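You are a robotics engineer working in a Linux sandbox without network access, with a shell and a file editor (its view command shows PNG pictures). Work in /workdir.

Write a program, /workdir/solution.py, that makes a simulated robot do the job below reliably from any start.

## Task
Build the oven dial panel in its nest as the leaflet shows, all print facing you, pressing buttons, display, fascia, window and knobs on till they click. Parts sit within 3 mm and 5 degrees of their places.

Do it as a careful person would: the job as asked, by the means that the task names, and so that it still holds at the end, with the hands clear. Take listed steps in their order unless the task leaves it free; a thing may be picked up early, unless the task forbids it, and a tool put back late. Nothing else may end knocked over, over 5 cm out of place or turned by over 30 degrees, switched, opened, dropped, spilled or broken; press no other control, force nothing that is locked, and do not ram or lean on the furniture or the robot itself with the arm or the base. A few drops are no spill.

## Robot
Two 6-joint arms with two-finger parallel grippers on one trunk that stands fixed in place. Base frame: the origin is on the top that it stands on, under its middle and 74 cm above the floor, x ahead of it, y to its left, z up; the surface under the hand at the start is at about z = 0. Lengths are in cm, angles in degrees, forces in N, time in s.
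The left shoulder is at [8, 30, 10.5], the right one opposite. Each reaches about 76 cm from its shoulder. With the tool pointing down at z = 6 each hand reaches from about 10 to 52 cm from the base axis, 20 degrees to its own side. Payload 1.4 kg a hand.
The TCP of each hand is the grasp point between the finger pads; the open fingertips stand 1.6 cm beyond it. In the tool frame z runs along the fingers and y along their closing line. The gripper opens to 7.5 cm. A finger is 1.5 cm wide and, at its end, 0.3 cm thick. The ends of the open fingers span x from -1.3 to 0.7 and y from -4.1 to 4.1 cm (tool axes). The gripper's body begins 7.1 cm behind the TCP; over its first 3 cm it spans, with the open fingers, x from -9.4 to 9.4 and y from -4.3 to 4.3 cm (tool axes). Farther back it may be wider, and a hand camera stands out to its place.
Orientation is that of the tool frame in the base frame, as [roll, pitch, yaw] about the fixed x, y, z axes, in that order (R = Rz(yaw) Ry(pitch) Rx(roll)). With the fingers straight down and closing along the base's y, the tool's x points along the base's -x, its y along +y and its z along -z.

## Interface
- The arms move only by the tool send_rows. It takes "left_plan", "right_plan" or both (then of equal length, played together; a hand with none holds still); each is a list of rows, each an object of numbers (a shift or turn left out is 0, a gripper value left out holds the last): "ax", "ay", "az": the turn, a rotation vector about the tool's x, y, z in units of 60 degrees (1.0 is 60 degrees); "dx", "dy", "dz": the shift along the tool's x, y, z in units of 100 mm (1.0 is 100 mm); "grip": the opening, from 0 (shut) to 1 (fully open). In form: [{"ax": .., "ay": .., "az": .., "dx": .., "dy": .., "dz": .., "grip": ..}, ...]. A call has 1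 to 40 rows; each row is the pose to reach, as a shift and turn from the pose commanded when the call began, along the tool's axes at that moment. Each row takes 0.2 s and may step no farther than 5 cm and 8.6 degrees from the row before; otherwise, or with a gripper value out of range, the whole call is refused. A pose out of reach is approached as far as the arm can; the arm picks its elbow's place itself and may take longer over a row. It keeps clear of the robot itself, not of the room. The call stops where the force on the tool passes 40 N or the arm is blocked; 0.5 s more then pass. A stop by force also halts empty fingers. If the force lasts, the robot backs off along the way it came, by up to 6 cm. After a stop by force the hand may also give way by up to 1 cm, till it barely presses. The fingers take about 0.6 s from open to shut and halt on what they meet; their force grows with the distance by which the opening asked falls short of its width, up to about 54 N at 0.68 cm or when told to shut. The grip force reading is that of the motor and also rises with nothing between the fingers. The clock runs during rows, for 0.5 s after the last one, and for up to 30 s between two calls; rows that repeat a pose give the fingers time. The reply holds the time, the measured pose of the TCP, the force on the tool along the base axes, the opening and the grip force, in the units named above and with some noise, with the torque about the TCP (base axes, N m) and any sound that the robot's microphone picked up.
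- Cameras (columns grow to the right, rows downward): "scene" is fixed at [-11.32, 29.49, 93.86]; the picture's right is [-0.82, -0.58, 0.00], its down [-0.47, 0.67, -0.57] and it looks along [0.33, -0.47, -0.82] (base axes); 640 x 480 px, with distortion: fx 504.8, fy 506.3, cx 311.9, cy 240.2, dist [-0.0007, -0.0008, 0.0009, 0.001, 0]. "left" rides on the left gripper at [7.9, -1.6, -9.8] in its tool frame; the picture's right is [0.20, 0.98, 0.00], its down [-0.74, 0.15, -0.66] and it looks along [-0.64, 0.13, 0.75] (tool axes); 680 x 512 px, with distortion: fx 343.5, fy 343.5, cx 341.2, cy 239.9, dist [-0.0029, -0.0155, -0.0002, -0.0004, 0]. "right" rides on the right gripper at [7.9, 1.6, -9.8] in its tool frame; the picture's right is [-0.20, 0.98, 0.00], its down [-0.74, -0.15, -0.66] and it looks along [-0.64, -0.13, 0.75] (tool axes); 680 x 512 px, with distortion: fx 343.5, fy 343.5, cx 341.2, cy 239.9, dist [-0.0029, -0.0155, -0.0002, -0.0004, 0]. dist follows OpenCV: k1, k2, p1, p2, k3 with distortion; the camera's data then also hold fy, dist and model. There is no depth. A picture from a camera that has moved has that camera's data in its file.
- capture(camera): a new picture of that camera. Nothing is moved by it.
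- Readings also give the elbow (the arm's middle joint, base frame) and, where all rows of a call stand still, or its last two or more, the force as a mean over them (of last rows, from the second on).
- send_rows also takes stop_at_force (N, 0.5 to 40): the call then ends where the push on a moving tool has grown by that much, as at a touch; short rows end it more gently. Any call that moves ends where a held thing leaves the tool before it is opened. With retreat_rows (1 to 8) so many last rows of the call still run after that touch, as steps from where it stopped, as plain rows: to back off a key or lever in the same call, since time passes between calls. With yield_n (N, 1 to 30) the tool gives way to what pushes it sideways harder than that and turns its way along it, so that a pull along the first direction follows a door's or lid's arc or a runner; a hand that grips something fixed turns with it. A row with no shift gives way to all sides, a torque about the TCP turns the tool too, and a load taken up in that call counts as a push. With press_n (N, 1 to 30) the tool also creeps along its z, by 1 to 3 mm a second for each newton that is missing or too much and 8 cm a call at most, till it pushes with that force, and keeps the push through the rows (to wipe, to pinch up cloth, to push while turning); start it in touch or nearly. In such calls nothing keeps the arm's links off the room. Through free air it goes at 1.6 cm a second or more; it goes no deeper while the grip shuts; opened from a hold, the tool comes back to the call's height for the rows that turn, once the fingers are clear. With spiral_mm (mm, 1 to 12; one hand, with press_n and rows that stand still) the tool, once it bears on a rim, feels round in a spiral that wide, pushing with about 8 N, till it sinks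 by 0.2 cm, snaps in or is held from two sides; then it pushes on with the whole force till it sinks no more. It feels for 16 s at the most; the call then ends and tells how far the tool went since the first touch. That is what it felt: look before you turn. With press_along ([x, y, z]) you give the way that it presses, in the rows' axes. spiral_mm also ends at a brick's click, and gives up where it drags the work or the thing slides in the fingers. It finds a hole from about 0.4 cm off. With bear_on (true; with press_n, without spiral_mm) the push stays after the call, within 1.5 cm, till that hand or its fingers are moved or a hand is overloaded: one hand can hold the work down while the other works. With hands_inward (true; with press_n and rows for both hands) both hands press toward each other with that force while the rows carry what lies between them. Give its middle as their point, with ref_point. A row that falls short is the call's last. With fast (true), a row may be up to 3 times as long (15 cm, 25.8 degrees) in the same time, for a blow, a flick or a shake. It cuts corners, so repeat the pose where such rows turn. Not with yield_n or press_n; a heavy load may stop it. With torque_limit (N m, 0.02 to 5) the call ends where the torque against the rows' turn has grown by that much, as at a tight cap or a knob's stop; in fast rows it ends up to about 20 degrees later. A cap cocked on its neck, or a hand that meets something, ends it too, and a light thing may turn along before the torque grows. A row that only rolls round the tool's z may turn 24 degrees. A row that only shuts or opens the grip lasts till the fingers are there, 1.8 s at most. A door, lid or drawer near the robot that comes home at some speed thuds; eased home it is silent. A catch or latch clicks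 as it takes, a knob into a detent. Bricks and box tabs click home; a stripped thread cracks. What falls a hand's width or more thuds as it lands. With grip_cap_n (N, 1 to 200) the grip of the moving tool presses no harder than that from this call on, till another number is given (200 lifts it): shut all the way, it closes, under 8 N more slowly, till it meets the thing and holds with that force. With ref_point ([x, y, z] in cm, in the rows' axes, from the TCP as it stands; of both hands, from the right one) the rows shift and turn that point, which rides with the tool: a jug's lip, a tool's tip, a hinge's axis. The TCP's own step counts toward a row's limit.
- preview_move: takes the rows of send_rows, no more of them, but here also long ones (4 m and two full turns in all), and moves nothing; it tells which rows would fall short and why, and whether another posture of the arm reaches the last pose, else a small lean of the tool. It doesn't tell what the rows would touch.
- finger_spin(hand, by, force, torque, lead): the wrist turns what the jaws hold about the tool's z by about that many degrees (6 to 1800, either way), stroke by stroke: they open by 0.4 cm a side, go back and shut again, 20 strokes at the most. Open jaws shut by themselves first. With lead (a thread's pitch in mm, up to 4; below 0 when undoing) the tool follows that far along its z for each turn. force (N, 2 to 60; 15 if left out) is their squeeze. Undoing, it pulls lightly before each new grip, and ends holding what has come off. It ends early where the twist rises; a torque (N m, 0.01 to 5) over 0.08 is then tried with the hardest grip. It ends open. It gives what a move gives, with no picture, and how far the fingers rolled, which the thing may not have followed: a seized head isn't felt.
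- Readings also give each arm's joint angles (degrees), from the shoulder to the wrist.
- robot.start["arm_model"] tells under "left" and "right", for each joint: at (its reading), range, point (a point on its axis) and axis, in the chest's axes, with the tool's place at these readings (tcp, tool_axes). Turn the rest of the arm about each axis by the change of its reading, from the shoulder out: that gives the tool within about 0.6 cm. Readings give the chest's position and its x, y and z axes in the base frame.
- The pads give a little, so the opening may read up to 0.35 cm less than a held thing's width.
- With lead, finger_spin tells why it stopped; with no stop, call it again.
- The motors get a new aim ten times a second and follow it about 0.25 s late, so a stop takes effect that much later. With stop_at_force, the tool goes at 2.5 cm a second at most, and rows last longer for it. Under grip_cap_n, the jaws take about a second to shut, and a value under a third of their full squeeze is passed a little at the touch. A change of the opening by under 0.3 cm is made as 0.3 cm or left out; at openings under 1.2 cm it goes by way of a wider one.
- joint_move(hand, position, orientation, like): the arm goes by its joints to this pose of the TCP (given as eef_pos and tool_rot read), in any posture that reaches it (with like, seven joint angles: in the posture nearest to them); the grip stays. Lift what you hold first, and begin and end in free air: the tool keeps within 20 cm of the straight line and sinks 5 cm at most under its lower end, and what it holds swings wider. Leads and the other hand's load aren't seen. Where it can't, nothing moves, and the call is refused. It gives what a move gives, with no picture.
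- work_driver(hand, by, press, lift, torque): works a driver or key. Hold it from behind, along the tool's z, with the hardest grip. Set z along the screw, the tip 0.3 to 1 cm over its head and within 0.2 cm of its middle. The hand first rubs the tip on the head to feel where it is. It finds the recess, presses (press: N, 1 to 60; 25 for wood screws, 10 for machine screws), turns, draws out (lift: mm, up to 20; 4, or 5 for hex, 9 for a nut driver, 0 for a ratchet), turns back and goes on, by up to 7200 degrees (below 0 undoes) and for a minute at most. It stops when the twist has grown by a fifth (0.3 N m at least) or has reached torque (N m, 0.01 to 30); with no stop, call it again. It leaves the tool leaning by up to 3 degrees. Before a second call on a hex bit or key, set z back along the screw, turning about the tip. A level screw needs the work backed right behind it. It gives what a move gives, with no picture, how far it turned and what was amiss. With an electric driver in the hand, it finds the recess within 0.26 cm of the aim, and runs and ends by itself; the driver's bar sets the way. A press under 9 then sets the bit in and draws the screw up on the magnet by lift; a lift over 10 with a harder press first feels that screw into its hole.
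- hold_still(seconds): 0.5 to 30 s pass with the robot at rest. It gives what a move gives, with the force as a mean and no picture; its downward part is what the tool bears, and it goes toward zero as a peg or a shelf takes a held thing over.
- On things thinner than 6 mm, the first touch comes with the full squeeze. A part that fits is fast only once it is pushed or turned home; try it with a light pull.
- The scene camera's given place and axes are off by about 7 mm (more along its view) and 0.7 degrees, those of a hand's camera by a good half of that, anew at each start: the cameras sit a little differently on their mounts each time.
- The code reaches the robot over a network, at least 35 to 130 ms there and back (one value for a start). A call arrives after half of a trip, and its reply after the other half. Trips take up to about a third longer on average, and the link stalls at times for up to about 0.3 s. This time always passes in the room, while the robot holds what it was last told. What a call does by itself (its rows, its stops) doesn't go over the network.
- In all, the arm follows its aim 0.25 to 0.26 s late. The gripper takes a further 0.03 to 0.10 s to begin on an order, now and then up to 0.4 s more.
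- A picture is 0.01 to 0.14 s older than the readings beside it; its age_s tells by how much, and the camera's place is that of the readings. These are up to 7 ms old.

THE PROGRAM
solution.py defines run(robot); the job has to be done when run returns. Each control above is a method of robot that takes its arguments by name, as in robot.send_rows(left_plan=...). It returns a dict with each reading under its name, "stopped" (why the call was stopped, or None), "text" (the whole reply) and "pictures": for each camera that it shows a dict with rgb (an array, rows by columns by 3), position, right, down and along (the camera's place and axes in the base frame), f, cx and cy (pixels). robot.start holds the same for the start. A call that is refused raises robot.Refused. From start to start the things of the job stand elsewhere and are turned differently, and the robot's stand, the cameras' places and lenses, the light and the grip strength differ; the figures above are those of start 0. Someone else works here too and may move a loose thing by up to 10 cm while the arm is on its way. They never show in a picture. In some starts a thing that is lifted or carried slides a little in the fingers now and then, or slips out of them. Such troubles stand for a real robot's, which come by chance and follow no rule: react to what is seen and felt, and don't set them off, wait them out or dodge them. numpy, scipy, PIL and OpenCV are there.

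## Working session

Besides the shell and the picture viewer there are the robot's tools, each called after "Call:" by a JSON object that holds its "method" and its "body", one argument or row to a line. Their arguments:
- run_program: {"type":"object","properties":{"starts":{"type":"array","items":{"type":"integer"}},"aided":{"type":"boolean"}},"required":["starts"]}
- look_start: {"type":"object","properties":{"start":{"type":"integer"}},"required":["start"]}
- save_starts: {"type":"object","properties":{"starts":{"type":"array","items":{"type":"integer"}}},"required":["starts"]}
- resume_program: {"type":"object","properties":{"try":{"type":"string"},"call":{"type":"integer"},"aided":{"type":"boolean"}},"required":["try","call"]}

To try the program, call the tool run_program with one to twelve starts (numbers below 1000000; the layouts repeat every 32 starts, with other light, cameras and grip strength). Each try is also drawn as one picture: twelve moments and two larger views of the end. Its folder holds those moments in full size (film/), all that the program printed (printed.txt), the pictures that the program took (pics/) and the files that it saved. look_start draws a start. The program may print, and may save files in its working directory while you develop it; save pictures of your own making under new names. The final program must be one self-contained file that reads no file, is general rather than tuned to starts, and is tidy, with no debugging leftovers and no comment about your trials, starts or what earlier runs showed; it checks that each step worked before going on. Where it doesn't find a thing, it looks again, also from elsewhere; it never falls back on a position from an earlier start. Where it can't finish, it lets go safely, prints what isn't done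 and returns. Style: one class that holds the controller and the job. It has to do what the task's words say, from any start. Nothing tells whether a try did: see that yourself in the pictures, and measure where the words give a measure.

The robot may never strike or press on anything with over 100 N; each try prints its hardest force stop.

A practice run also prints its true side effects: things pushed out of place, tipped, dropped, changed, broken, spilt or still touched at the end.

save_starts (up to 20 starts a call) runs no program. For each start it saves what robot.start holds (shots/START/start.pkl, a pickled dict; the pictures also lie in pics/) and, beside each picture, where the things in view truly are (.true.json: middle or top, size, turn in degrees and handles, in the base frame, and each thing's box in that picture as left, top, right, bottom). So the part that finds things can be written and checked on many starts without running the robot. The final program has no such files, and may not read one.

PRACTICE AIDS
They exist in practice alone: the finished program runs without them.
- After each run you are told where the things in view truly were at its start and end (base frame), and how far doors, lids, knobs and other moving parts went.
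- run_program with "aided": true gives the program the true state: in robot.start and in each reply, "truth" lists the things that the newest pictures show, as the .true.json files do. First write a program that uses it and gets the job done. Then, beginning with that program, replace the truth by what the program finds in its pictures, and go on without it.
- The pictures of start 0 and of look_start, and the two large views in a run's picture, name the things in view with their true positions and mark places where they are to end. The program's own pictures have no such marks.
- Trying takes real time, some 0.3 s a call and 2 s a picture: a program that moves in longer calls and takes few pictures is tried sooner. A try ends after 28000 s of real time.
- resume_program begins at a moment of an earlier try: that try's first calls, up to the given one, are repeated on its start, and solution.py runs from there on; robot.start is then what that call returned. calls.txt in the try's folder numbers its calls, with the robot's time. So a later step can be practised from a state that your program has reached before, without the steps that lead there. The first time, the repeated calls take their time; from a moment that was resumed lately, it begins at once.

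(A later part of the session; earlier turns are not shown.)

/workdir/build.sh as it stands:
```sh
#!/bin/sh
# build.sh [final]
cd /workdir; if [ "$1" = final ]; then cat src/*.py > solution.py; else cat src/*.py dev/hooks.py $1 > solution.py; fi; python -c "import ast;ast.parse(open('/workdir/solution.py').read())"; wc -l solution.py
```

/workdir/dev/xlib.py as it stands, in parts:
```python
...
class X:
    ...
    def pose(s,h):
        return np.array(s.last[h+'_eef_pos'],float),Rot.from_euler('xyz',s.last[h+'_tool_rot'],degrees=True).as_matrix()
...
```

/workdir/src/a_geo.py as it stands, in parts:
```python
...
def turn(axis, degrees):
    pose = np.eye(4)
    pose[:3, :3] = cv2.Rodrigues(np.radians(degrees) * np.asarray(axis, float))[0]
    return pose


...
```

```bash
cd /workdir && cat src/e_map.py src/f_move.py
```

```text
# ---------------------------------------------------------------- the controller and the job

HANDS = ("left", "right")
HOME = np.array([0.0, 25.0, 75.0, 80.0, 0.0, 0.0])
OFFSETS = spread(0.8, 0.8, 1.4, 2.8, 1.6, 2.5)
DRIFT = spread(0.2, 0.3, 0.3, 0.5, 0.35, 0.3)
BACKLASH = np.array([0.19, 0.0, 0.0, 0.1, 0.07, 0.0])  # between a joint's reading and its link
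PLAY = np.array([0.24, 0.1, 0.48, 0.38, 0.36, 0.38])  # by which friction holds a joint short of its command
STIFFNESS = np.radians([80.0, 80.0, 80.0, 10.0, 10.0, 10.0])  # N m a degree
TIPS = np.array([0.0, 0.0, 1.2])
SWEEPS = (((8, 72, 85, -26, 90), (-55, -25, 5, 35, 65)), ((8, 72, 85, 26, -90), (-85, -60, -35, -10, 15, 40)),
          ((10, 65, 85, 0, 0), (-80, -55, -30, -5, 20, 45, 70)))
ROW_UNITS = dict(dx=10, dy=10, dz=10, ax=60, ay=60, az=60)
FIXTURES = [*block(circle(-2, 0, 17, 8), 0, 90, ANY, show="").solids,
            *(block(circle(*at[:2], 12, 8), 0, 16, ANY, show="").solids[0] for at in SHOULDER.values()),
            *(bulk(*at[:2], 8, 21, 0, 0.6).solids[0] for at in SHOULDER.values())]


class Hitch(Exception):
    """Something didn't go as planned."""


class PanelBuilder:
    """Finds the parts, keeps track of them and of the arms' true places, and builds the panel.

    One Kalman filter holds the pose of each thing and the errors of each arm's readings: offsets of
    the joints, a drift of them that changes with the posture, and a shift of the whole arm.
    """

    def __init__(self, robot):
        self.robot, self.reply = robot, robot.start
        self.things = [Record(name=name, kind=kind, pose=None, fitted=False, hint=None)
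                       for name, kind in KINDS.items() for _ in range(kind.count)]
        for i, thing in enumerate(self.things):
            thing.slot = slice(30 + 6 * i, 36 + 6 * i)
        self.nest, self.sounds = self.things[0], ""
        self.doubt = np.zeros((self.things[-1].slot.stop,) * 2)
        self.arms = [self.make_arm(hand, 15 * i) for i, hand in enumerate(HANDS)]

    def make_arm(self, hand, first):
        aim = read_tool(self.reply, hand)
        q, mount = joints_for(hand, aim), inverse(aim) @ read_camera(self.reply["pictures"][hand])
        arm = Record(hand=hand, aim=aim, command=q, play=PLAY.copy(), joints=q, links=q, seen_at=q, given_mount=mount, mount=mount,
                     errors=np.zeros(15), slot=slice(first, first + 15), drift=slice(first + 6, first + 12),
                     opening=self.reply[hand + "_gripper_width"], grip=1.0, gains=np.ones(3), held=None,
                     parked=True)
        # The errors nearly cancel at the tool's home.
        mix = np.eye(15)
        mix[12:, :6] = -(adjoint(shift(*-tool_pose(hand, HOME)[:3, 3])) @ joint_twists(joint_frames(hand, HOME)))[:3]
        self.doubt[arm.slot, arm.slot] = mix @ block_diag(OFFSETS, DRIFT, spread(0.4, 0.4, 0.4)) @ mix.T
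        return arm

    # ------------------------------------------------------------ knowing where things are

    @staticmethod
    def frames(arm, links):
        """The true frames of the joints and the tool at these readings."""
        base = shift(*arm.errors[12:])
        return [base @ frame for frame in joint_frames(arm.hand, links + arm.errors[:6] + arm.errors[6:12])]

    def tool(self, arm, links=None):
        return self.frames(arm, arm.links if links is None else links)[-1]

    @staticmethod
    def links_for(arm, pose, margin=3.0):
        """The readings at which the tool truly has this pose, or None if it is out of reach."""
        q = joints_for(arm.hand, shift(*-arm.errors[12:]) @ pose)
        q = None if q is None else q - arm.errors[:6] - arm.errors[6:12]
        return q if q is not None and np.all((q > JOINT_LOW + margin) & (q < JOINT_HIGH - margin)) else None

    def camera(self, shot):
        return self.tool(shot.arm, shot.links) @ shot.arm.mount

    def make_shot(self, arm, picture):
        joints = joints_for(arm.hand, read_camera(picture) @ inverse(arm.given_mount))
        view = make_view(picture, arm.gains)
        arm.gains = view.gains
        cover_gripper(view, arm.hand, arm.mount, arm.opening)
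        return Record(arm=arm, view=view, links=np.clip(arm.links, joints - BACKLASH, joints + BACKLASH))

    def find_mount(self, arm, picture):
        """Measures where the camera truly sits, from the outline of the open fingers."""
        guess = inverse(arm.given_mount)
        lever = adjoint(arm.given_mount)
        result = fit_widely(make_view(picture, arm.gains), finger_shape(arm.opening), guess,
                            lever @ spread(0.22, 0.22, 0.42, 0.3, 0.3, 0.3) @ lever.T)
        arm.mount = inverse(result.pose)
        return result.share

    def attend(self, shot):
        """Lets the arm's drift change with the posture of this shot."""
        arm = shot.arm
        keep = np.exp(-np.linalg.norm(shot.links - arm.seen_at) / 40)
        arm.seen_at = shot.links
        arm.errors[6:12] *= keep
        self.doubt[arm.drift] *= keep
        self.doubt[:, arm.drift] *= keep
        self.doubt[arm.drift, arm.drift] += (1 - keep ** 2) * DRIFT

    def relation(self, arm, links, thing):
        """How the filter's errors move a thing relative to the hand, in the thing's frame."""
        slope = np.zeros((6, len(self.doubt)))
        slope[:, thing.slot] = np.eye(6)
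        twists = joint_twists(self.frames(arm, links))
        slope[:, arm.slot] = -np.hstack([twists, twists, np.eye(6, 3)])
        return adjoint(inverse(thing.pose)) @ slope

    def expect(self, shot, thing):
        slope = self.relation(shot.arm, shot.links, thing)
        doubt = slope @ self.doubt @ slope.T + spread(0.015, 0.015, 0.03, 0.2, 0.1, 0.05)
        return Record(pose=inverse(self.camera(shot)) @ thing.pose, slope=slope, doubt=doubt)

    def learn(self, expected, result):
        """Updates the filter with a fit. The samples of a fit err together, so they count for less."""
        prior, information = np.linalg.inv(expected.doubt), result.information / 4
        pull = (prior + result.information) @ to_twist(inverse(expected.pose) @ result.pose) / 4
        after = np.linalg.inv(prior + information)
        gain = self.doubt @ expected.slope.T @ prior
        step = gain @ after @ pull
        self.doubt -= gain @ (expected.doubt - after) @ gain.T
        self.doubt = (self.doubt + self.doubt.T) / 2
        for arm in self.arms:
            arm.errors += step[arm.slot]
        for thing in self.things:
            if thing.pose is not None:
                thing.pose = thing.pose @ to_pose(adjoint(inverse(thing.pose)) @ step[thing.slot])

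    def put(self, thing, pose, doubt):
        """Starts a thing's record afresh."""
        thing.pose = pose
        self.doubt[thing.slot] = self.doubt[:, thing.slot] = 0
        self.doubt[thing.slot, thing.slot] = adjoint(pose) @ doubt @ adjoint(pose).T

    def measure(self, shot, thing):
        """Fits a thing where it is expected. True if it is there, False if not, None if it can't be seen."""
        expected = self.expect(shot, thing)
        result = fit_widely(shot.view, thing.kind.shape, expected.pose, expected.doubt)
        thing.result = result
        if result.count < result.share * 25 or not result.count:
            return None
        if result.share < 0.45:
            return False
        self.learn(expected, result)
        return True

    def seek(self, shot, thing, pose, wide):
        """Fits a thing within about `wide` of a pose, either way round. The filter stays as it is."""
        kind, camera, trials = thing.kind, self.camera(shot), []
        yaw = 0.1 if kind.round else 4.0 if kind.length > 10 else 10.0
        own = spread(wide * (1.5 if kind.length > 10 else 1.0), wide, kind.raised[1], *kind.leans, yaw)
        for flip, lean in product((0, 180)[:1 + kind.keyed], (0, -22, 22) if kind.leans[0] > 10 else (0,)):
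            trial = Record(pose=pose @ turn(Z, flip) @ turn(X, lean), slot=thing.slot)
            slope = self.relation(shot.arm, shot.links, trial)[:, :30]
            slope[:2] = 0
            doubt = own + slope @ self.doubt[:30, :30] @ slope.T
            trials.append(fit_widely(shot.view, kind.shape, inverse(camera) @ trial.pose, doubt))
        return max(trials, key=lambda result: result.count)

    def accept(self, shot, thing, result):
        """Enters a fit as the thing's new place."""
        kind, seen = thing.kind, self.camera(shot) @ result.pose
        pose = shift(*seen[:2, 3], kind.raised[0] - kind.low) @ turn(Z, yaw_of(seen))
        self.put(thing, pose, spread(20, 20, kind.raised[1], *kind.leans, 0.1 if kind.round else 40))
        expected = self.expect(shot, thing)
        self.learn(expected, fit(shot.view, kind.shape, expected.pose, expected.doubt, (4, 3), start=result.pose))

    def unclaimed(self, shot, kind):
        """Where to look for a kind of thing in a shot: not on known things, but for those that it may lie on."""
        free, eye = np.ones_like(shot.view.free), inverse(self.camera(shot))
        for other in self.things:
            if other.pose is not None:
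                corners = np.maximum(apply(other.pose, box_corners(other.kind)), [-999, -999, 0])
                cover(shot.view, free, apply(eye, corners), 0, 2 * (other.name in kind.lies_on))
        return free * shot.view.free

    def find(self, thing, shots):
        """Searches shots for a thing whose place is unknown."""
        kind, best = thing.kind, Record(score=0.0, colour=0, share=0)
        spots = [(colour, pose, shot) for shot in shots
                 for colour, pose in spot(shot.view, self.camera(shot), kind, self.unclaimed(shot, kind))]
        for colour, pose, shot in sorted(spots, key=lambda s: -s[0])[:14]:
            if colour > best.score:
                result = self.seek(shot, thing, pose, 0.3 + kind.length / 20)
                score = colour * result.share ** 2
                if score > best.score:
                    best = Record(score=score, shot=shot, result=result, colour=colour, share=result.share)
        thing.best = best
        thing.hint = (self.camera(best.shot) @ best.result.pose)[:3, 3] if best.score else None
        if best.score > 0.19:
            self.attend(best.shot)
            self.accept(best.shot, thing, best.result)
            for shot in shots:
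                if shot is not best.shot:
                    self.attend(shot)
                    r = self.measure(shot, thing)
                    if r is not None: thing.log = getattr(thing, 'log', '') + ' %.0f/%d' % (thing.result.share * 100, thing.result.count)

    def find_leaflet(self, thing, shots):
        """Searches for the leaflet by its lower part: paper inside its edges, the table outside."""
        kind, lean = thing.kind, turn(X, 60)
        rim = [((x, 0), (0, -1)) for x in np.linspace(-17, 17, 12)]
        rim += [((side * kind.length / 2, y), (side, 0)) for side in (-1, 1) for y in (1, 3, 5, 7)]
        offsets = np.array([-2.2, -1.2, -0.4, 0.4, 1.2, 2.2])
        points = np.array([(*(np.array(at) + offset * np.array(out)), 0) for at, out in rim for offset in offsets])
        points = np.maximum(apply(lean, points), [-999, -999, 0])
        poses = np.array([shift(x, y) @ turn(Z, yaw) for x in np.arange(14, 32) + self.nest.pose[0, 3] - 4
                          for y in np.arange(-15, 15.1, 1.2) + self.nest.pose[1, 3] for yaw in range(-108, -71, 3)])
        points, scores = points @ poses[:, :3, :3].transpose(0, 2, 1) + poses[:, None, :3, 3], 0
        for shot in shots:
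            tones = tone(shot.view.rgb)
            paper = np.float32((likeness(tones, kind.colours) - likeness(tones, [TABLE])) * shot.view.free)
            seen = sample(paper, project(shot.view, apply(inverse(self.camera(shot)), points)))
            scores = scores - seen @ np.sign(np.tile(offsets, len(rim)))
        thing.best = Record(colour=scores.max() / 100, share=0)
        if scores.max() > 20:
            self.put(thing, poses[scores.argmax()] @ lean @ shift(y=kind.width / 2), np.zeros((6, 6)))

    # ------------------------------------------------------------ moving

    def note(self, arm, reply):
        arm.joints = joints_for(arm.hand, read_tool(reply, arm.hand))
        arm.links = np.clip(arm.links, arm.joints - BACKLASH, arm.joints + BACKLASH)
        arm.opening = reply[arm.hand + "_gripper_width"]
        self.reply = reply
        self.sounds += reply["text"]

    def send(self, arm, rows, opening=None):
        """Plays a list of joint commands."""
        if opening is not None:
            arm.grip = float(np.clip(opening / 7.5, 0, 1))
        for first in range(0, len(rows), 40):
            batch = rows[first:first + 40]
            plan = [{key: float(value / size) for (key, size), value in
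                     zip(ROW_UNITS.items(), to_twist(inverse(arm.aim) @ tool_pose(arm.hand, q)))} for q in batch]
            reply = self.robot.send_rows(**{arm.hand + "_plan": [{**row, "grip": arm.grip} for row in plan]})
            for q in batch:
                arm.links = np.clip(arm.links, q - 1.0, q + 1.0)
            self.note(arm, reply)
            arm.command = arm.joints if reply["stopped"] else batch[-1]
            arm.aim = tool_pose(arm.hand, arm.command)
            if reply["stopped"]:
                arm.adrift = True
                raise Hitch("the arm was stopped: " + str(reply["stopped"]))

    @staticmethod
    def between(start, goal):
        """Joint commands from one posture to another, in steps that a row may take."""
        move = goal - start
        way = np.abs(move) @ [0.9, 0.9, 0.8, 0.42, 0.3, 0.08]
        angle = np.abs([move[0], move[1:4].sum(), move[4], move[5]]).sum()
        return list(np.linspace(start, goal, int(max(way / 4.0, angle / 8.0)) + 2)[1:])

    def lead(self, arm, way):
        """By how much commands have to run ahead for the joints to move this way."""
        radius = np.hypot(*(joint_frames(arm.hand, arm.joints)[3][:2, 3] - SHOULDER[arm.hand][:2]))
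        return np.sign(way) * (arm.play + BACKLASH + np.array([0, 0.0165 * radius, 0, 0, 0, 0]))

    def command_for(self, arm, links, moving):
        return np.where(moving, links + self.lead(arm, links - arm.links), arm.joints)

    def glide(self, arm, goal, step=0.6):
        """Moves the tool along a straight line."""
        start = self.tool(arm)
        twist = to_twist(inverse(start) @ goal)
        count = int(max(np.linalg.norm(twist[:3]) / step, np.linalg.norm(twist[3:]) / 4)) + 1
        path = [self.links_for(arm, start @ to_pose(twist * (i + 1) / count), 0.5) for i in range(count)]
        if any(links is None for links in path):
            raise Hitch("a straight move is out of reach")
        moving, lead = abs(path[-1] - arm.links) > 0.08, self.lead(arm, path[-1] - arm.links)
        rows = [np.where(moving, links + lead, arm.joints) for links in path]
        self.send(arm, self.between(arm.command, rows[0]) + rows[1:] + rows[-1:])

    def settle(self, arm, goal, point, half_length, tolerance):
        """Brings a point of the tool to its place by small moves of as few joints as will do."""
        weights = np.array([1, 1, 0.5, 0.04, 0.04, max(0.02, np.radians(half_length))])
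        for _ in range(8):
            frames = self.frames(arm, arm.links)
            at = apply(frames[-1], point)
            error = weights * np.append(apply(goal, point) - at, to_twist(goal @ inverse(frames[-1]))[3:])
            if np.linalg.norm(error) < tolerance:
                break
            slope, options = weights[:, None] * (adjoint(shift(*-at)) @ joint_twists(frames)), []
            for moving in map(np.array, list(product((False, True), repeat=6))[1:]):
                move = np.linalg.lstsq(slope * moving, error, rcond=1e-6)[0]
                left = np.sum((slope @ move - error) ** 2) + np.sum((0.09 * slope * moving) ** 2)
                options.append((left, move, moving))
            _, move, moving = min(options, key=lambda option: option[0])
            command = self.command_for(arm, arm.links + move, moving)
            self.send(arm, self.between(arm.command, command) + [command])

    def push(self, arm, goal, point, force):
        """Commands a pose of the tool, and beyond it as far as gives this force at a point of the tool."""
        links = self.links_for(arm, goal, 0.5)
        if links is None:
            raise Hitch("a push is out of reach")
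        frames = self.frames(arm, links)
        slope = (adjoint(shift(*-apply(frames[-1], point))) @ joint_twists(frames))[:3]
        beyond = np.degrees(slope.T @ force / 100) / STIFFNESS
        command = links + beyond + self.lead(arm, beyond) * np.minimum(abs(beyond), 1)
        self.send(arm, list(np.linspace(arm.command, command, 4)[1:]) + [command] * 2)

    def set_fingers(self, arm, opening):
        self.send(arm, [arm.command] * 4, opening)

    def hand_points(self, opening):
        """Points on the outside of the gripper and wrist, in the tool's frame."""
        finger = np.array([[0.33, 0.03, 1.6], [0.33, 0.2, 1.55], [-0.75, 0.03, 1.2], [-0.75, 0.25, 1.2], [0.7, 0.03, 1.35],
                           [0.7, 0.38, 0.95], [0.7, 0.55, 0], [-1.3, 0.3, 0.6], [-1.9, 0.03, -0.1], [-1.9, 0.4, -0.1],
                           [0.7, 0.76, -1.25], [-3, 0.3, -1.25], [0.7, 1.6, -3.2], [-5.15, 0.3, -3.7], [0.7, 2.4, -5.2],
                           [-8, 2.4, -6.6], [-3, 2.4, -6.6]]) + [0, opening / 2, 0]
        body = [*product((-9.4, -4, 1), (-4.6, 0, 4.6), (-7.1,)), *product((6.5, 9.5), (-3, 3), (-8.3,)),
                *product((-8.5, 0), (-4, 4), (-14, -21, -27)), (-12, 0, -19), (-12, 0, -25)]
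        return np.vstack([finger, finger * [1, -1, 1], body])

    @staticmethod
    def outline_points(kind):
        """Points round the foot of a thing, in its own frame."""
        if kind.round:
            return np.column_stack([circle(0, 0, kind.width, 8), np.full(8, kind.low)])
        xs = np.linspace(-kind.length / 2, kind.length / 2, int(kind.length / 2) + 2)
        return np.array(list(product(xs, (-kind.width / 2, 0, kind.width / 2), (kind.low,))))

    def obstacles(self, *but):
        solids = list(FIXTURES)
        for thing in self.things:
            if thing.pose is not None and not any(thing is other for other in but):
                solids += moved(Record(edges=np.zeros((0, 28)), solids=thing.kind.shape.solids), thing.pose).solids
        return solids

    @staticmethod
    def clearance(poses, points, solids):
        """The least distance of points, carried to each of the poses, from the table and the solids."""
        poses = np.reshape(poses, (-1, 4, 4))
        points = points @ poses[:, :3, :3].transpose(0, 2, 1) + poses[:, None, :3, 3]
        return np.array([min(distances(some, solids).min(), some[:, 2].min()) for some in points])

    def raised(self, arm, links, height):
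        """A posture with the tool higher, and drawn in where that is out of reach."""
        pose = self.tool(arm, links)
        inward = unit(np.append(SHOULDER[arm.hand][:2] - pose[:2, 3], 0))
        options = (self.links_for(arm, shift(*(height * (Z + back * inward))) @ pose) for back in (0, 0.5, 1, 2))
        return next((option for option in options if option is not None), links)

    def travel(self, arm, goal, opening=None):
        """Goes to a posture by the first route that keeps clear of everything."""
        for other in self.arms:
            if other is not arm and not other.parked:
                self.park(other)
        points = self.hand_points(arm.opening if opening is None else max(opening, arm.opening))
        if arm.held:
            points = np.vstack([points, apply(arm.held.grasp, self.outline_points(arm.held.kind))])
        solids, start, routes = self.obstacles(), arm.command, [[goal]]
        for height in (3, 7):
            routes.append([self.raised(arm, start, height), self.raised(arm, goal, height)])
            routes[-1].append(goal)
        for tucked, roll in product(((5, 78, 85, 0), (-15, 90, 85, 0)), (goal[5], start[5], 0, 90, -90)):
            up, down = self.raised(arm, start, 5), self.raised(arm, goal, 5)
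            routes.append([up, np.array([start[0], *tucked, start[5]]), np.array([start[0], *tucked, roll]),
                           np.array([goal[0], *tucked, roll]), np.array([goal[0], *tucked, goal[5]]), down, goal])
        ends, best = self.clearance([self.tool(arm, q) for q in (start, goal)], points, solids), (-np.inf, None)
        for route in routes:
            rows = [q for a, b in zip([start] + route, route) if np.any(a != b) for q in self.between(a, b) + [b]]
            poses = np.array([self.tool(arm, q) for q in rows or [goal]])
            away = np.linalg.norm(poses[:, None, :3, 3] - [self.tool(arm, q)[:3, 3] for q in (start, goal)], axis=2)
            spare = (self.clearance(poses, points, solids) - np.minimum(3, (ends - 0.4 + away / 5).min(1))).min()
            best = max(best, (spare, rows), key=lambda option: option[0])
            if spare > 0:
                break
        if best[0] < -1.5:
            raise Hitch("no clear route")
        arm.parked = False
        self.send(arm, best[1] + [goal], opening)

    def park(self, arm):
        side = 1 if arm.hand == "left" else -1
        others = [other for other in self.arms if other is not arm]
        was, others[0].parked = others[0].parked, True
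        self.travel(arm, np.array([40.0 * side, -10, 88, 85, 0, 0]))
        arm.parked, others[0].parked = True, was
```

```bash
cd /workdir && cat src/g_plan.py src/h_job.py dev/hooks.py
```

```text
    # ------------------------------------------------------------ looking

    def shoot(self, arm):
        shot = self.make_shot(arm, self.robot.capture(camera=arm.hand)["pictures"][arm.hand])
        self.attend(shot)
        return shot

    def look(self, arm):
        """Takes a picture and lets the large things in it tell where the hand is."""
        shot = self.shoot(arm)
        if arm.held:
            self.measure_held(shot)
        for thing in self.things:
            if thing.pose is not None and thing.name in GROUND:
                thing.seen = self.measure(shot, thing)
        return shot

    def measure_held(self, shot):
        """Measures how the part sits in the fingers, and blanks it in the shot."""
        arm, thing = shot.arm, shot.arm.held
        eye = inverse(arm.mount)
        result = fit_widely(shot.view, thing.kind.shape, eye @ thing.taken, thing.taken_doubt)
        thing.result = result
        if result.share > 0.4:
            thing.grasp = arm.mount @ result.pose
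        kind = thing.kind
        top = kind.high if kind.length < 10 or kind.high == 0 else 1.1
        outline = circle(0, 0, kind.width, 12) if kind.round else rectangle(0, 0, kind.length, kind.width)
        corners = np.array([(x, y, z) for x, y in outline for z in (kind.low, top)])
        cover(shot.view, shot.view.free, apply(eye @ thing.grasp, corners), 3)

    def sweep(self, posture, azimuths):
        """Pictures of the table from high above, with each arm in turn."""
        shots = []
        for arm in self.arms:
            side = np.array([1, 1, 1, 1, 1, 1] if arm.hand == "right" else [-1, 1, 1, 1, -1, -1])
            for azimuth in azimuths:
                goal = side * [azimuth, *posture]
                self.send(arm, self.between(arm.command, goal) + [goal] * 2, 0.0)
                arm.parked = False
                shots.append(self.shoot(arm))
            self.park(arm)
        return shots

    def look_closer(self, point):
        """A picture of a place on the table from near by, or None if no arm gets there."""
        solids, points = self.obstacles(), self.hand_points(0.0)
        for arm in sorted(self.arms, key=lambda arm: np.linalg.norm(SHOULDER[arm.hand] - point)):
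            azimuth = yaw_of(np.outer(point - SHOULDER[arm.hand], X))
            for lean, roll, back in product((0, 15, 30, 45), (90, -90, 0), (11, 16)):
                pose = shift(*point) @ turn(Z, azimuth) @ turn(Y, -lean) @ turn(Z, roll) @ DOWN @ shift(z=-back)
                links = self.links_for(arm, pose)
                if links is not None and self.clearance(pose, points, solids)[0] > 3:
                    self.travel(arm, links, 0.0)
                    return self.look(arm)
        return None

    def survey(self):
        """Finds afresh everything that isn't in the panel, looking from more places while something is missing."""
        shots = []
        for posture, azimuths in SWEEPS:
            shots += self.sweep(posture, azimuths)
            if len(shots) == 2 * len(azimuths):
                for thing in self.things[1:]:
                    thing.pose = None
                for shot in shots if self.nest.pose is not None else ():
                    self.attend(shot)
                    self.measure(shot, self.nest)
            for thing in self.things:
                if thing.pose is None and not thing.fitted and (thing is self.nest or self.nest.pose is not None):
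                    (self.find_leaflet if thing.name == "leaflet" else self.find)(thing, shots)
            for thing in self.things:
                if thing.pose is None and not thing.fitted and thing.hint is not None:
                    closer = self.look_closer(thing.hint)
                    if closer:
                        shots.append(closer)
                        self.find(thing, shots[-1:])
            if all(thing.pose is not None or thing.fitted for thing in self.things):
                return

    # ------------------------------------------------------------ choosing how to take and place a part

    @staticmethod
    def turns(kind, step):
        return [turn(Z, yaw) for yaw in range(0, 360, step if kind.round else 360 if kind.keyed else 180)]

    def best_turn(self, arm, thing, pose, grip, solids, room, step, lift):
        """The cheapest of a thing's equal poses at which an arm can hold it so, with its cost, or None."""
        points, best = self.hand_points(min(grip.width + room, 7.5)), None
        for turned in (pose @ option for option in self.turns(thing.kind, step)):
            tool = turned @ grip.pose
            links = self.links_for(arm, tool)
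            if links is None or self.links_for(arm, shift(*(lift * turned[:3, 2])) @ tool) is None:
                continue
            gaps = [distances(apply(shift(*(up * turned[:3, 2])) @ tool, points), solids).min() for up in (0, 1.5, 3)]
            if min(gaps) < 0.03 or apply(tool, points)[:, 2].min() < 0.03:
                continue
            cost = (3 * max(0, 0.5 - min(gaps)) + max(0, 55 - links[2]) / 20 + max(0, abs(links[5]) - 100) / 15
                    + max(0, links[2] - 130) / 15 + abs(links[5]) / 400 + (lean_of(tool @ DOWN) / 40) ** 2)
            if best is None or cost < best.cost:
                best = Record(arm=arm, grip=grip, pose=turned, cost=cost)
        return best

    def picks(self, thing, pose):
        solids = self.obstacles(thing)
        found = (self.best_turn(arm, thing, pose, grip, solids, 1.5, 15, 3.0)
                 for arm, grip in product(self.arms, thing.kind.grips))
        return [pick for pick in found if pick]

    def seatings(self, thing, seat):
        """The ways to hold a part at its seat, by arm and grip."""
        solids, lift = self.obstacles(thing), self.hover_height(thing, seat)
        found = (self.best_turn(arm, thing, self.nest.pose @ seat, grip, solids, 0.5, 90, lift)
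                 for arm, grip in product(self.arms, thing.kind.grips) if grip.tilt <= 15)
        return [way for way in found if way]

    def hover_height(self, thing, seat):
        """How far above its seat a part is clear of the panel."""
        over = self.nest.kind.high + 1.0 - seat[2, 3] - thing.kind.low if thing.kind.length > 10 else 0
        return max(over, thing.kind.entry + 2.0)

    def direct(self, thing, pose, seatings):
        """The cheapest way to take a part from a pose and seat it with the same grip, or None."""
        solids, options = self.obstacles(thing), []
        for place in seatings:
            pick = self.best_turn(place.arm, thing, pose, place.grip, solids, 1.5, 15, 3.0)
            if pick:
                options.append(Record(pick=pick, place=place, cost=pick.cost + place.cost + 2 * place.grip.cost))
        return min(options, key=lambda option: option.cost, default=None)

    def free_spots(self, thing, near):
        """Level poses on the bare table with room round them, those nearest to two points first."""
        kind, (x, y) = thing.kind, self.nest.pose[:2, 3]
        poses = [shift(x + dx, y + dy, -kind.low) @ turn(Z, yaw) for dx in range(-15, 19, 3) for dy in range(-39, 40, 3)
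                 for yaw in ([0] if kind.round else range(0, 360, 30))]
        poses.sort(key=lambda pose: sum(np.sum((pose[:2, 3] - at[:2]) ** 2) for at in near))
        solids, points = self.obstacles(thing), self.outline_points(kind) + [0, 0, 0.15]
        solids = [planes[abs(planes[:, 2]) < 0.9] if len(planes) > 2 else planes for planes in solids]
        return (pose for pose in poses if distances(apply(pose, points), solids).min() > 3.0)

    def detour(self, thing, seatings):
        """The cheapest way to set a part down where it can then be taken for its seat, or None."""
        picks = sorted(self.picks(thing, thing.pose), key=lambda pick: pick.cost + pick.grip.cost)[:6]
        if not picks or not seatings:
            return None
        builder = min(seatings, key=lambda way: way.cost).arm
        near, solids, options = [SHOULDER[arm.hand] + 22 * X for arm in (builder, picks[0].arm)], self.obstacles(thing), []
        for spot_pose in islice(self.free_spots(thing, near), 400):
            for pick in picks:
                place = self.best_turn(pick.arm, thing, spot_pose, pick.grip, solids, 1.0, 30, 3.0)
                if place:
                    onward = self.direct(thing, spot_pose, seatings)
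                    cost = pick.cost + pick.grip.cost + place.cost + (onward.cost if onward else 20)
                    options.append(Record(pick=pick, place=place, cost=cost))
                    break
            if sum(option.cost < 20 for option in options) >= (4 if thing.kind.round else 20):
                break
        return min(options, key=lambda option: option.cost, default=None)

    # ------------------------------------------------------------ taking, setting down and seating

    def posture(self, arm, tool):
        links = self.links_for(arm, tool, 0.5)
        if links is None:
            raise Hitch("a place is out of reach")
        return links

    def examine(self, arm, thing):
        """Looks at a loose part from near by, and finds it there anew."""
        shot = self.look(arm)
        result = self.seek(shot, thing, thing.pose, 0.6)
        thing.result = result
        if result.share < 0.5 or result.count < 20:
            raise Hitch("the %s isn't where it was" % thing.name)
        self.accept(shot, thing, result)

    def take(self, thing, pick):
        arm, grip = pick.arm, pick.grip
        opening = min(grip.width + 1.5, 7.5)
        self.travel(arm, self.posture(arm, shift(*(3.0 * pick.pose[:3, 2])) @ pick.pose @ grip.pose), opening)
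        self.examine(arm, thing)
        thing.pose = min((thing.pose @ option for option in self.turns(thing.kind, 1)),
                         key=lambda pose: abs(yaw_of(inverse(pick.pose) @ pose)))
        if abs(yaw_of(inverse(pick.pose) @ thing.pose)) > 20:
            return False
        self.glide(arm, thing.pose @ shift(z=1.8) @ grip.pose)
        if not self.measure(self.look(arm), thing):
            raise Hitch("the %s isn't where it was" % thing.name)
        self.settle(arm, thing.pose @ shift(z=1.6) @ grip.pose, TIPS, grip.width / 2, 0.2)
        self.glide(arm, thing.pose @ grip.pose)
        self.settle(arm, thing.pose @ grip.pose, TIPS, grip.width / 2, 0.07)
        slope = self.relation(arm, arm.links, thing)
        doubt = slope @ self.doubt @ slope.T
        self.set_fingers(arm, 0.0)
        if not grip.width - 0.5 < arm.opening < grip.width + 0.2:
            raise Hitch("the fingers missed the %s" % thing.name)
        # Shutting centres the part between the pads and squares it to them.
        off = to_twist(inverse(thing.pose @ grip.pose) @ self.tool(arm)) * [1, 0, 1, 0, 1, 0]
        thing.taken = thing.grasp = inverse(grip.pose @ to_pose(off))
        lever = adjoint(grip.pose @ shift(*TIPS))
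        thing.taken_doubt = doubt * 0.5 + lever @ spread(0.05, 0.05, 0.05, 0.7, 2.5, 0.7) @ lever.T
        thing.width, thing.squeezed = grip.width, arm.opening
        arm.held, thing.pose = thing, None
        self.glide(arm, shift(z=3.0) @ self.tool(arm))
        return True

    def lower(self, arm, goal, height):
        """Lowers the held part from above a pose onto it, in stages; returns how far above it stopped."""
        thing = arm.held
        for stage in np.linspace(height, -0.1, int(height / 0.7) + 2)[1:]:
            self.glide(arm, goal @ shift(z=stage) @ inverse(thing.grasp), 0.3)
            left = (inverse(goal) @ self.tool(arm) @ thing.grasp)[2, 3]
            if left > stage + 0.25:
                break
        return left

    def release(self, arm, room, lift):
        """Eases the push, opens the fingers and lifts them clear."""
        thing = arm.held
        self.send(arm, list(np.linspace(arm.command, arm.joints, 4)[1:]))
        self.put(thing, self.tool(arm) @ thing.grasp, spread(0.3, 0.3, 0.2, 3, 3, 3))
        arm.held = None
        self.set_fingers(arm, thing.width + room)
        self.glide(arm, shift(z=lift) @ self.tool(arm))

    def set_down(self, arm, pose):
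        thing = arm.held
        self.travel(arm, self.posture(arm, pose @ shift(z=3.0) @ inverse(thing.grasp)))
        self.look(arm)
        self.glide(arm, pose @ shift(z=0.6) @ inverse(thing.grasp))
        self.lower(arm, pose, 0.6)
        self.release(arm, 1.5, 3.0)
        self.examine(arm, thing)

    def seat(self, arm, seat):
        thing = arm.held
        kind = thing.kind

        def goal(height):
            return self.nest.pose @ seat @ shift(z=height) @ inverse(thing.grasp)

        def foot():
            return apply(thing.grasp, [0, 0, kind.low])

        hover = self.hover_height(thing, seat)
        self.travel(arm, self.posture(arm, goal(hover)))
        self.look(arm)
        self.glide(arm, goal(hover - 0.5))
        self.glide(arm, goal(kind.entry + 0.5))
        self.look(arm)
        self.settle(arm, goal(kind.entry + 0.25), foot(), kind.length / 2, 0.05)
        self.look(arm)
        self.settle(arm, goal(kind.entry + 0.25), foot(), kind.length / 2, 0.05)
        self.sounds = ""
        left = self.lower(arm, self.nest.pose @ seat, kind.entry + 0.25)
        for force in (12, 22, 33) if kind.clicks else (6,):
            self.push(arm, goal(min(left, 0.1)), foot(), -force * Z)
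            if "click" in self.sounds:
                break
        self.release(arm, 0.6, 3.0)
        self.measure(self.look(arm), thing)
        self.add_to_panel(thing, seat)

    def add_to_panel(self, thing, seat):
        panel = self.nest.kind
        self.nest.kind = Record(**{**vars(panel), "shape": joined([panel.shape, moved(thing.kind.shape, seat)]),
                                   "high": max(panel.high, seat[2, 3] + thing.kind.high)})
        thing.pose, thing.fitted = None, True

    def in_the_way(self, kind, pose, *but):
        """The loose parts that lie on or against a thing at this pose."""
        solids = moved(bulk(0, 0, kind.length, kind.width, kind.low, kind.high + 5), pose).solids
        return [thing for thing in self.things if thing.kind.grips and thing.pose is not None
                and not any(thing is other for other in but)
                and distances(apply(thing.pose, self.outline_points(thing.kind)), solids).min() < 0.8]

    def move_aside(self, thing):
        seat = next(seat for name, seat in STEPS if name == thing.name)
        way = self.detour(thing, self.seatings(thing, seat))
        if way is None:
            raise Hitch("there is no way to move the %s" % thing.name)
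        if self.take(thing, way.pick):
            self.set_down(way.pick.arm, way.place.pose)

    def fit_part(self, name, seat):
        for _ in range(8):
            blockers = self.in_the_way(self.nest.kind, self.nest.pose)
            if blockers:
                self.move_aside(blockers[0])
                continue
            parts = [thing for thing in self.things if thing.name == name and thing.pose is not None]
            if not parts:
                raise Hitch("the %s wasn't found" % name)
            thing = parts[0]
            way = self.direct(thing, thing.pose, self.seatings(thing, seat))
            if way is None or way.cost > 6:
                self.move_aside(thing)
            elif self.take(thing, way.pick):
                return self.seat(way.pick.arm, seat @ turn(Z, round(yaw_of(inverse(self.nest.pose @ seat) @ way.place.pose) / 90) * 90))
        raise Hitch("the %s couldn't be taken" % name)

    def build(self):
        for arm in self.arms:
            self.find_mount(arm, self.robot.start["pictures"][arm.hand])
        self.survey()
        for name, seat in STEPS:
            self.fit_part(name, seat)
        for arm in self.arms:
            self.park(arm)


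def run(robot):
    PanelBuilder(robot).build()


# ---------------------------------------------------------------- DEV HOOKS (not part of the final file)
import pickle, traceback, time, zlib
np.set_printoptions(precision=2, suppress=True, linewidth=200)
LOGF = None; REC = []; CTL = []
def log(*a): print(*a, file=LOGF, flush=True)
def wrap(name, before=None, after=None):
    f = getattr(PanelBuilder, name)
    def g(self, *a, **k):
        c = before(self, *a, **k) if before else None
        r = f(self, *a, **k)
        if after: after(self, r, c, *a, **k)
        return r
    setattr(PanelBuilder, name, g)
def rel(self, arm):
    return to_twist(inverse(self.nest.pose) @ self.tool(arm) @ arm.held.grasp)
def res(t): return '%s s%.2f n%d' % (t.name, t.result.share, t.result.count)
def b_send(self, arm, rows, opening=None): return arm.joints.copy(), arm.command.copy(), self.calls
def a_send(self, r, c, arm, rows, opening=None):
    CTL.append((arm.hand, sys._getframe(2).f_code.co_name, c[0], c[1], rows[-1], arm.joints.copy(), len(rows), arm.held and arm.held.name))
def a_note(self, r, c, arm, reply):
    extra = [l for l in reply['text'].split('\n') if not l.startswith(('left', 'right', 'clock', 'chest'))]
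    if extra: log('      TEXT', extra)
def a_shot(self, r, c, arm, picture):
    r.i = len(REC); REC.append(dict(hand=arm.hand, jpg=cv2.imencode('.jpg', picture['rgb'], [1, 97])[1], meta={k: v for k, v in picture.items() if k != 'rgb'}, opening=arm.opening, mount=arm.mount, fits=[], cam=self.camera(r), call=self.calls, links=r.links))
def keep(shot, t, result, tag=''):
    REC[shot.i]['fits'].append((t.name + tag, result.pose, result.share, result.count, [x.name for x in t.__dict__.get('parts', [])]))
def a_measure(self, r, c, shot, t):
    if t.result.count:
        keep(shot, t, t.result)
        if not self.surveying: log('      #%d' % shot.i, res(t), r, 'moved', to_twist(inverse(c) @ t.result.pose))
def b_measure(self, shot, t): return inverse(self.camera(shot)) @ t.pose
def a_held(self, r, c, shot):
    t = shot.arm.held; keep(shot, t, t.result, '*'); log('      #%d held' % shot.i, res(t), 'vs taken', to_twist(inverse(t.taken) @ t.grasp), 'w %.2f' % shot.arm.opening)
def a_accept(self, r, c, shot, t, result):
    keep(shot, t, result)
    if not self.surveying: log('      #%d accept %s s%.2f n%d' % (shot.i, t.name, result.share, result.count), t.pose[:3, 3], 'yaw %.1f lean %.1f' % (yaw_of(t.pose), lean_of(t.pose)))
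def b_survey(self): self.surveying = True; log('SURVEY call', self.calls)
def a_survey(self, r, c):
    self.surveying = False
    log('  ' + '; '.join('%s %s' % (t.name, 'MISSING' if t.pose is None else '%.1f,%.1f,%.0f c%.0f s%.0f' % (*t.pose[:2, 3], yaw_of(t.pose), t.best.colour * 100, t.best.share * 100)) for t in self.things if not t.fitted))
def b_take(self, t, pick): log('  take', t.name, pick.arm.hand, 'tilt', pick.grip.tilt, 'w', pick.grip.width, 'cost %.1f' % pick.cost, 'q', self.links_for(pick.arm, pick.pose @ pick.grip.pose).round(), 'call', self.calls)
def a_take(self, r, c, t, pick):
    if r: log('    taken: w %.2f' % t.squeezed, 'off', to_twist(pick.grip.pose @ t.taken))
def a_settle(self, r, c, arm, goal, point, *a): log('    settle %d calls' % (self.calls - c), apply(self.tool(arm), point) - apply(goal, point), to_twist(self.tool(arm) @ inverse(goal))[3:])
def a_lower(self, r, c, arm, goal, h): log('    lower: left %.2f' % r, to_twist(inverse(goal) @ self.tool(arm) @ arm.held.grasp), 'F', self.reply[arm.hand + '_wrist_force'])
def a_push(self, r, c, arm, goal, point, force): log('    push %.0f' % np.linalg.norm(force), rel(self, arm) if arm.held else apply(inverse(self.nest.pose) @ self.tool(arm), point), 'F', self.reply[arm.hand + '_wrist_force'])
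def b_add(self, t, seat): log('    SEATED', t.name, to_twist(inverse(self.nest.pose @ seat) @ t.pose))
import sys
wrap('send', b_send, a_send); wrap('note', None, a_note); wrap('make_shot', None, a_shot); wrap('measure', b_measure, a_measure); wrap('measure_held', None, a_held)
wrap('accept', None, a_accept); wrap('survey', b_survey, a_survey); wrap('take', b_take, a_take); wrap('settle', lambda self, *a: self.calls, a_settle)
wrap('lower', None, a_lower); wrap('push', None, a_push); wrap('add_to_panel', b_add)
wrap('fit_part', lambda self, name, seat: (save(self), log('STEP', name, seat[:3, 3], 'call', self.calls, 'clock', self.reply['clock'], 'real %.0f' % (time.time() - T0))))
wrap('set_down', lambda self, arm, pose: log('  set down at', pose[:3, 3], round(yaw_of(pose))))
wrap('seat', lambda self, arm, seat, *a: log('  seat', arm.held.name, 'q', self.posture(arm, self.nest.pose @ seat @ inverse(arm.held.grasp)).round(), 'call', self.calls))
def save(self):
    robot, self.robot = self.robot, None; reply, self.reply = self.reply, None
    for t in self.things:
        if getattr(t, 'best', None): t.best.shot = t.best.result = None
        t.result = None
    pickle.dump(self.__dict__, open('state%d.pkl' % self.calls, 'wb')) if SAVE else None
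    self.robot, self.reply = robot, reply
class Counting:
    def __init__(s, robot): s.r = robot; s.start = robot.start; s.Refused = robot.Refused; s.b = None
    def __getattr__(s, k):
        f = getattr(s.r, k)
        def g(**kw):
            s.b.calls += 1; return f(**kw)
        return g
SAVE = False
def run(robot):
    global LOGF, T0
    LOGF = open('log.txt', 'w'); T0 = time.time(); c = Counting(robot); b = c.b = PanelBuilder(c); b.calls = 0; b.surveying = False
    try: b.build()
    except Exception as e: log(traceback.format_exc()[-900:]); print('FAILED', repr(e))
    finally:
        log('END calls', b.calls, 'real %.0f' % (time.time() - T0)); pickle.dump(REC, open('rec.pkl', 'wb')); pickle.dump(CTL, open('ctl.pkl', 'wb'))
```

```bash
cd /workdir && python - <<'E'
import re
p='src/e_map.py'; s=open(p).read()
s=s.replace("""            trial = Record(pose=pose @ turn(Z, flip) @ turn(X, lean), slot=thing.slot)
""","""            trial = Record(pose=pose @ turn(Z, flip) @ turn(X, lean), slot=thing.slot)
            if thing is self.nest and trial.pose[0, 1] < 0:  # its print faces the robot
                continue
""")
s=s.replace("if best.score > 0.19:","if best.score > 0.17:")
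open(p,'w').write(s)
E
./build.sh
```

```text
1407 solution.py
```

Call:
{"method": "run_program", "body": {
  "starts": [0,14]
}}

```text
start 0: the program ran to its end; ended at 85 s after 25 calls; force stops 0; side effects: none; picture: runs/011_start0/film.png
truly, at the start (base frame, cm): grey back plate middle [15.0, 2.4, 1.4], turned -73.0 degrees; dial board middle [38.5, 13.9, 3.1], turned -93.0 degrees; brass spacer middle [23.8, -42.8, 1.3], turned -82.0 degrees; brass spacer middle [24.4, -46.6, 1.3], turned -82.0 degrees; brass spacer middle [25.0, -50.4, 1.3], turned -82.0 degrees; brass spacer middle [25.5, -54.1, 1.3], turned -82.0 degrees; red button middle [20.4, -55.5, 1.3], turned -82.0 degrees; orange button middle [18.7, -43.6, 1.3], turned -82.0 degrees; yellow button middle [21.6, -63.4, 1.3], turned -82.0 degrees; white button middle [19.9, -51.5, 1.3], turned -82.0 degrees; blue button middle [21.0, -59.4, 1.3], turned -82.0 degrees; green button middle [19.3, -47.6, 1.3], turned -82.0 degrees; silver-topped knob middle [26.1, -58.2, 1.3], turned -82.0 degrees; silver-topped knob middle [26.8, -62.8, 1.3], turned -82.0 degrees; digit display middle [58.4, 9.6, 0.6], turned -84.0 degrees; black fascia middle [40.1, -50.0, 1.7], turned 96.0 degrees
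truly, at the end (base frame, cm): grey back plate middle [15.0, 2.4, 1.4], turned -73.0 degrees; dial board middle [38.5, 13.9, 3.1], turned -93.0 degrees; brass spacer middle [23.8, -42.8, 1.3], turned -82.0 degrees; brass spacer middle [24.4, -46.6, 1.3], turned -82.0 degrees; brass spacer middle [25.0, -50.4, 1.3], turned -82.0 degrees; brass spacer middle [25.5, -54.1, 1.3], turned -82.0 degrees; red button middle [20.4, -55.5, 1.3], turned -82.0 degrees; orange button middle [18.7, -43.6, 1.3], turned -82.0 degrees; yellow button middle [21.6, -63.4, 1.3], turned -82.0 degrees; white button middle [19.9, -51.5, 1.3], turned -82.0 degrees; blue button middle [21.0, -59.4, 1.3], turned -82.0 degrees; green button middle [19.3, -47.6, 1.3], turned -82.0 degrees; silver-topped knob middle [26.1, -58.2, 1.3], turned -82.0 degrees; silver-topped knob middle [26.8, -62.8, 1.3], turned -82.0 degrees; digit display middle [58.4, 9.6, 0.6], turned -84.0 degrees; black fascia middle [40.1, -50.0, 1.7], turned 96.0 degrees
FAILED Hitch("the plate isn't where it was")

start 14: the program ran to its end; ended at 377 s after 209 calls; force stops 0; side effects: none; picture: runs/011_start14/film.png
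truly, at the start (base frame, cm): grey back plate middle [16.1, 7.2, 1.4], turned 90.0 degrees; dial board middle [31.3, 14.8, 1.9], turned 72.0 degrees; brass spacer middle [27.3, -46.4, 1.3], turned -88.0 degrees; brass spacer middle [27.4, -50.2, 1.3], turned -88.0 degrees; brass spacer middle [27.5, -54.0, 1.3], turned -88.0 degrees; brass spacer middle [27.6, -57.8, 1.3], turned -88.0 degrees; red button middle [22.4, -58.6, 1.3], turned -88.0 degrees; orange button middle [22.1, -46.6, 1.3], turned -88.0 degrees; yellow button middle [22.6, -66.6, 1.3], turned -88.0 degrees; white button middle [22.3, -54.6, 1.3], turned -88.0 degrees; blue button middle [22.5, -62.6, 1.3], turned -88.0 degrees; green button middle [22.2, -50.6, 1.3], turned -88.0 degrees; silver-topped knob middle [27.7, -61.9, 1.3], turned -88.0 degrees; silver-topped knob middle [27.8, -66.6, 1.3], turned -88.0 degrees; digit display middle [11.7, -13.6, 0.6], turned 161.0 degrees; black fascia middle [16.6, -78.3, 1.7], turned -2.0 degrees
truly, at the end (base frame, cm): grey back plate middle [28.5, -25.5, 2.2], turned -90.0 degrees; dial board middle [28.6, 5.5, 1.7], turned 74.0 degrees; brass spacer middle [27.1, -35.6, 2.0], turned -64.0 degrees; brass spacer middle [36.8, -36.5, 0.6], turned -97.0 degrees; brass spacer middle [29.8, -15.5, 2.0], turned -43.0 degrees; brass spacer middle [27.0, -15.5, 2.0], turned -44.0 degrees; red button middle [22.4, -58.6, 1.3], turned -88.0 degrees; orange button middle [22.1, -46.6, 1.3], turned -88.0 degrees; yellow button middle [22.6, -66.6, 1.3], turned -88.0 degrees; white button middle [22.3, -54.6, 1.3], turned -88.0 degrees; blue button middle [22.5, -62.6, 1.3], turned -88.0 degrees; green button middle [22.2, -50.6, 1.3], turned -88.0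 degrees; silver-topped knob middle [27.7, -61.9, 1.3], turned -88.0 degrees; silver-topped knob middle [27.8, -66.6, 1.3], turned -88.0 degrees; digit display middle [11.7, -13.6, 0.6], turned 161.0 degrees; black fascia middle [16.6, -78.3, 1.7], turned -2.0 degrees
FAILED Hitch("the board isn't where it was")
```

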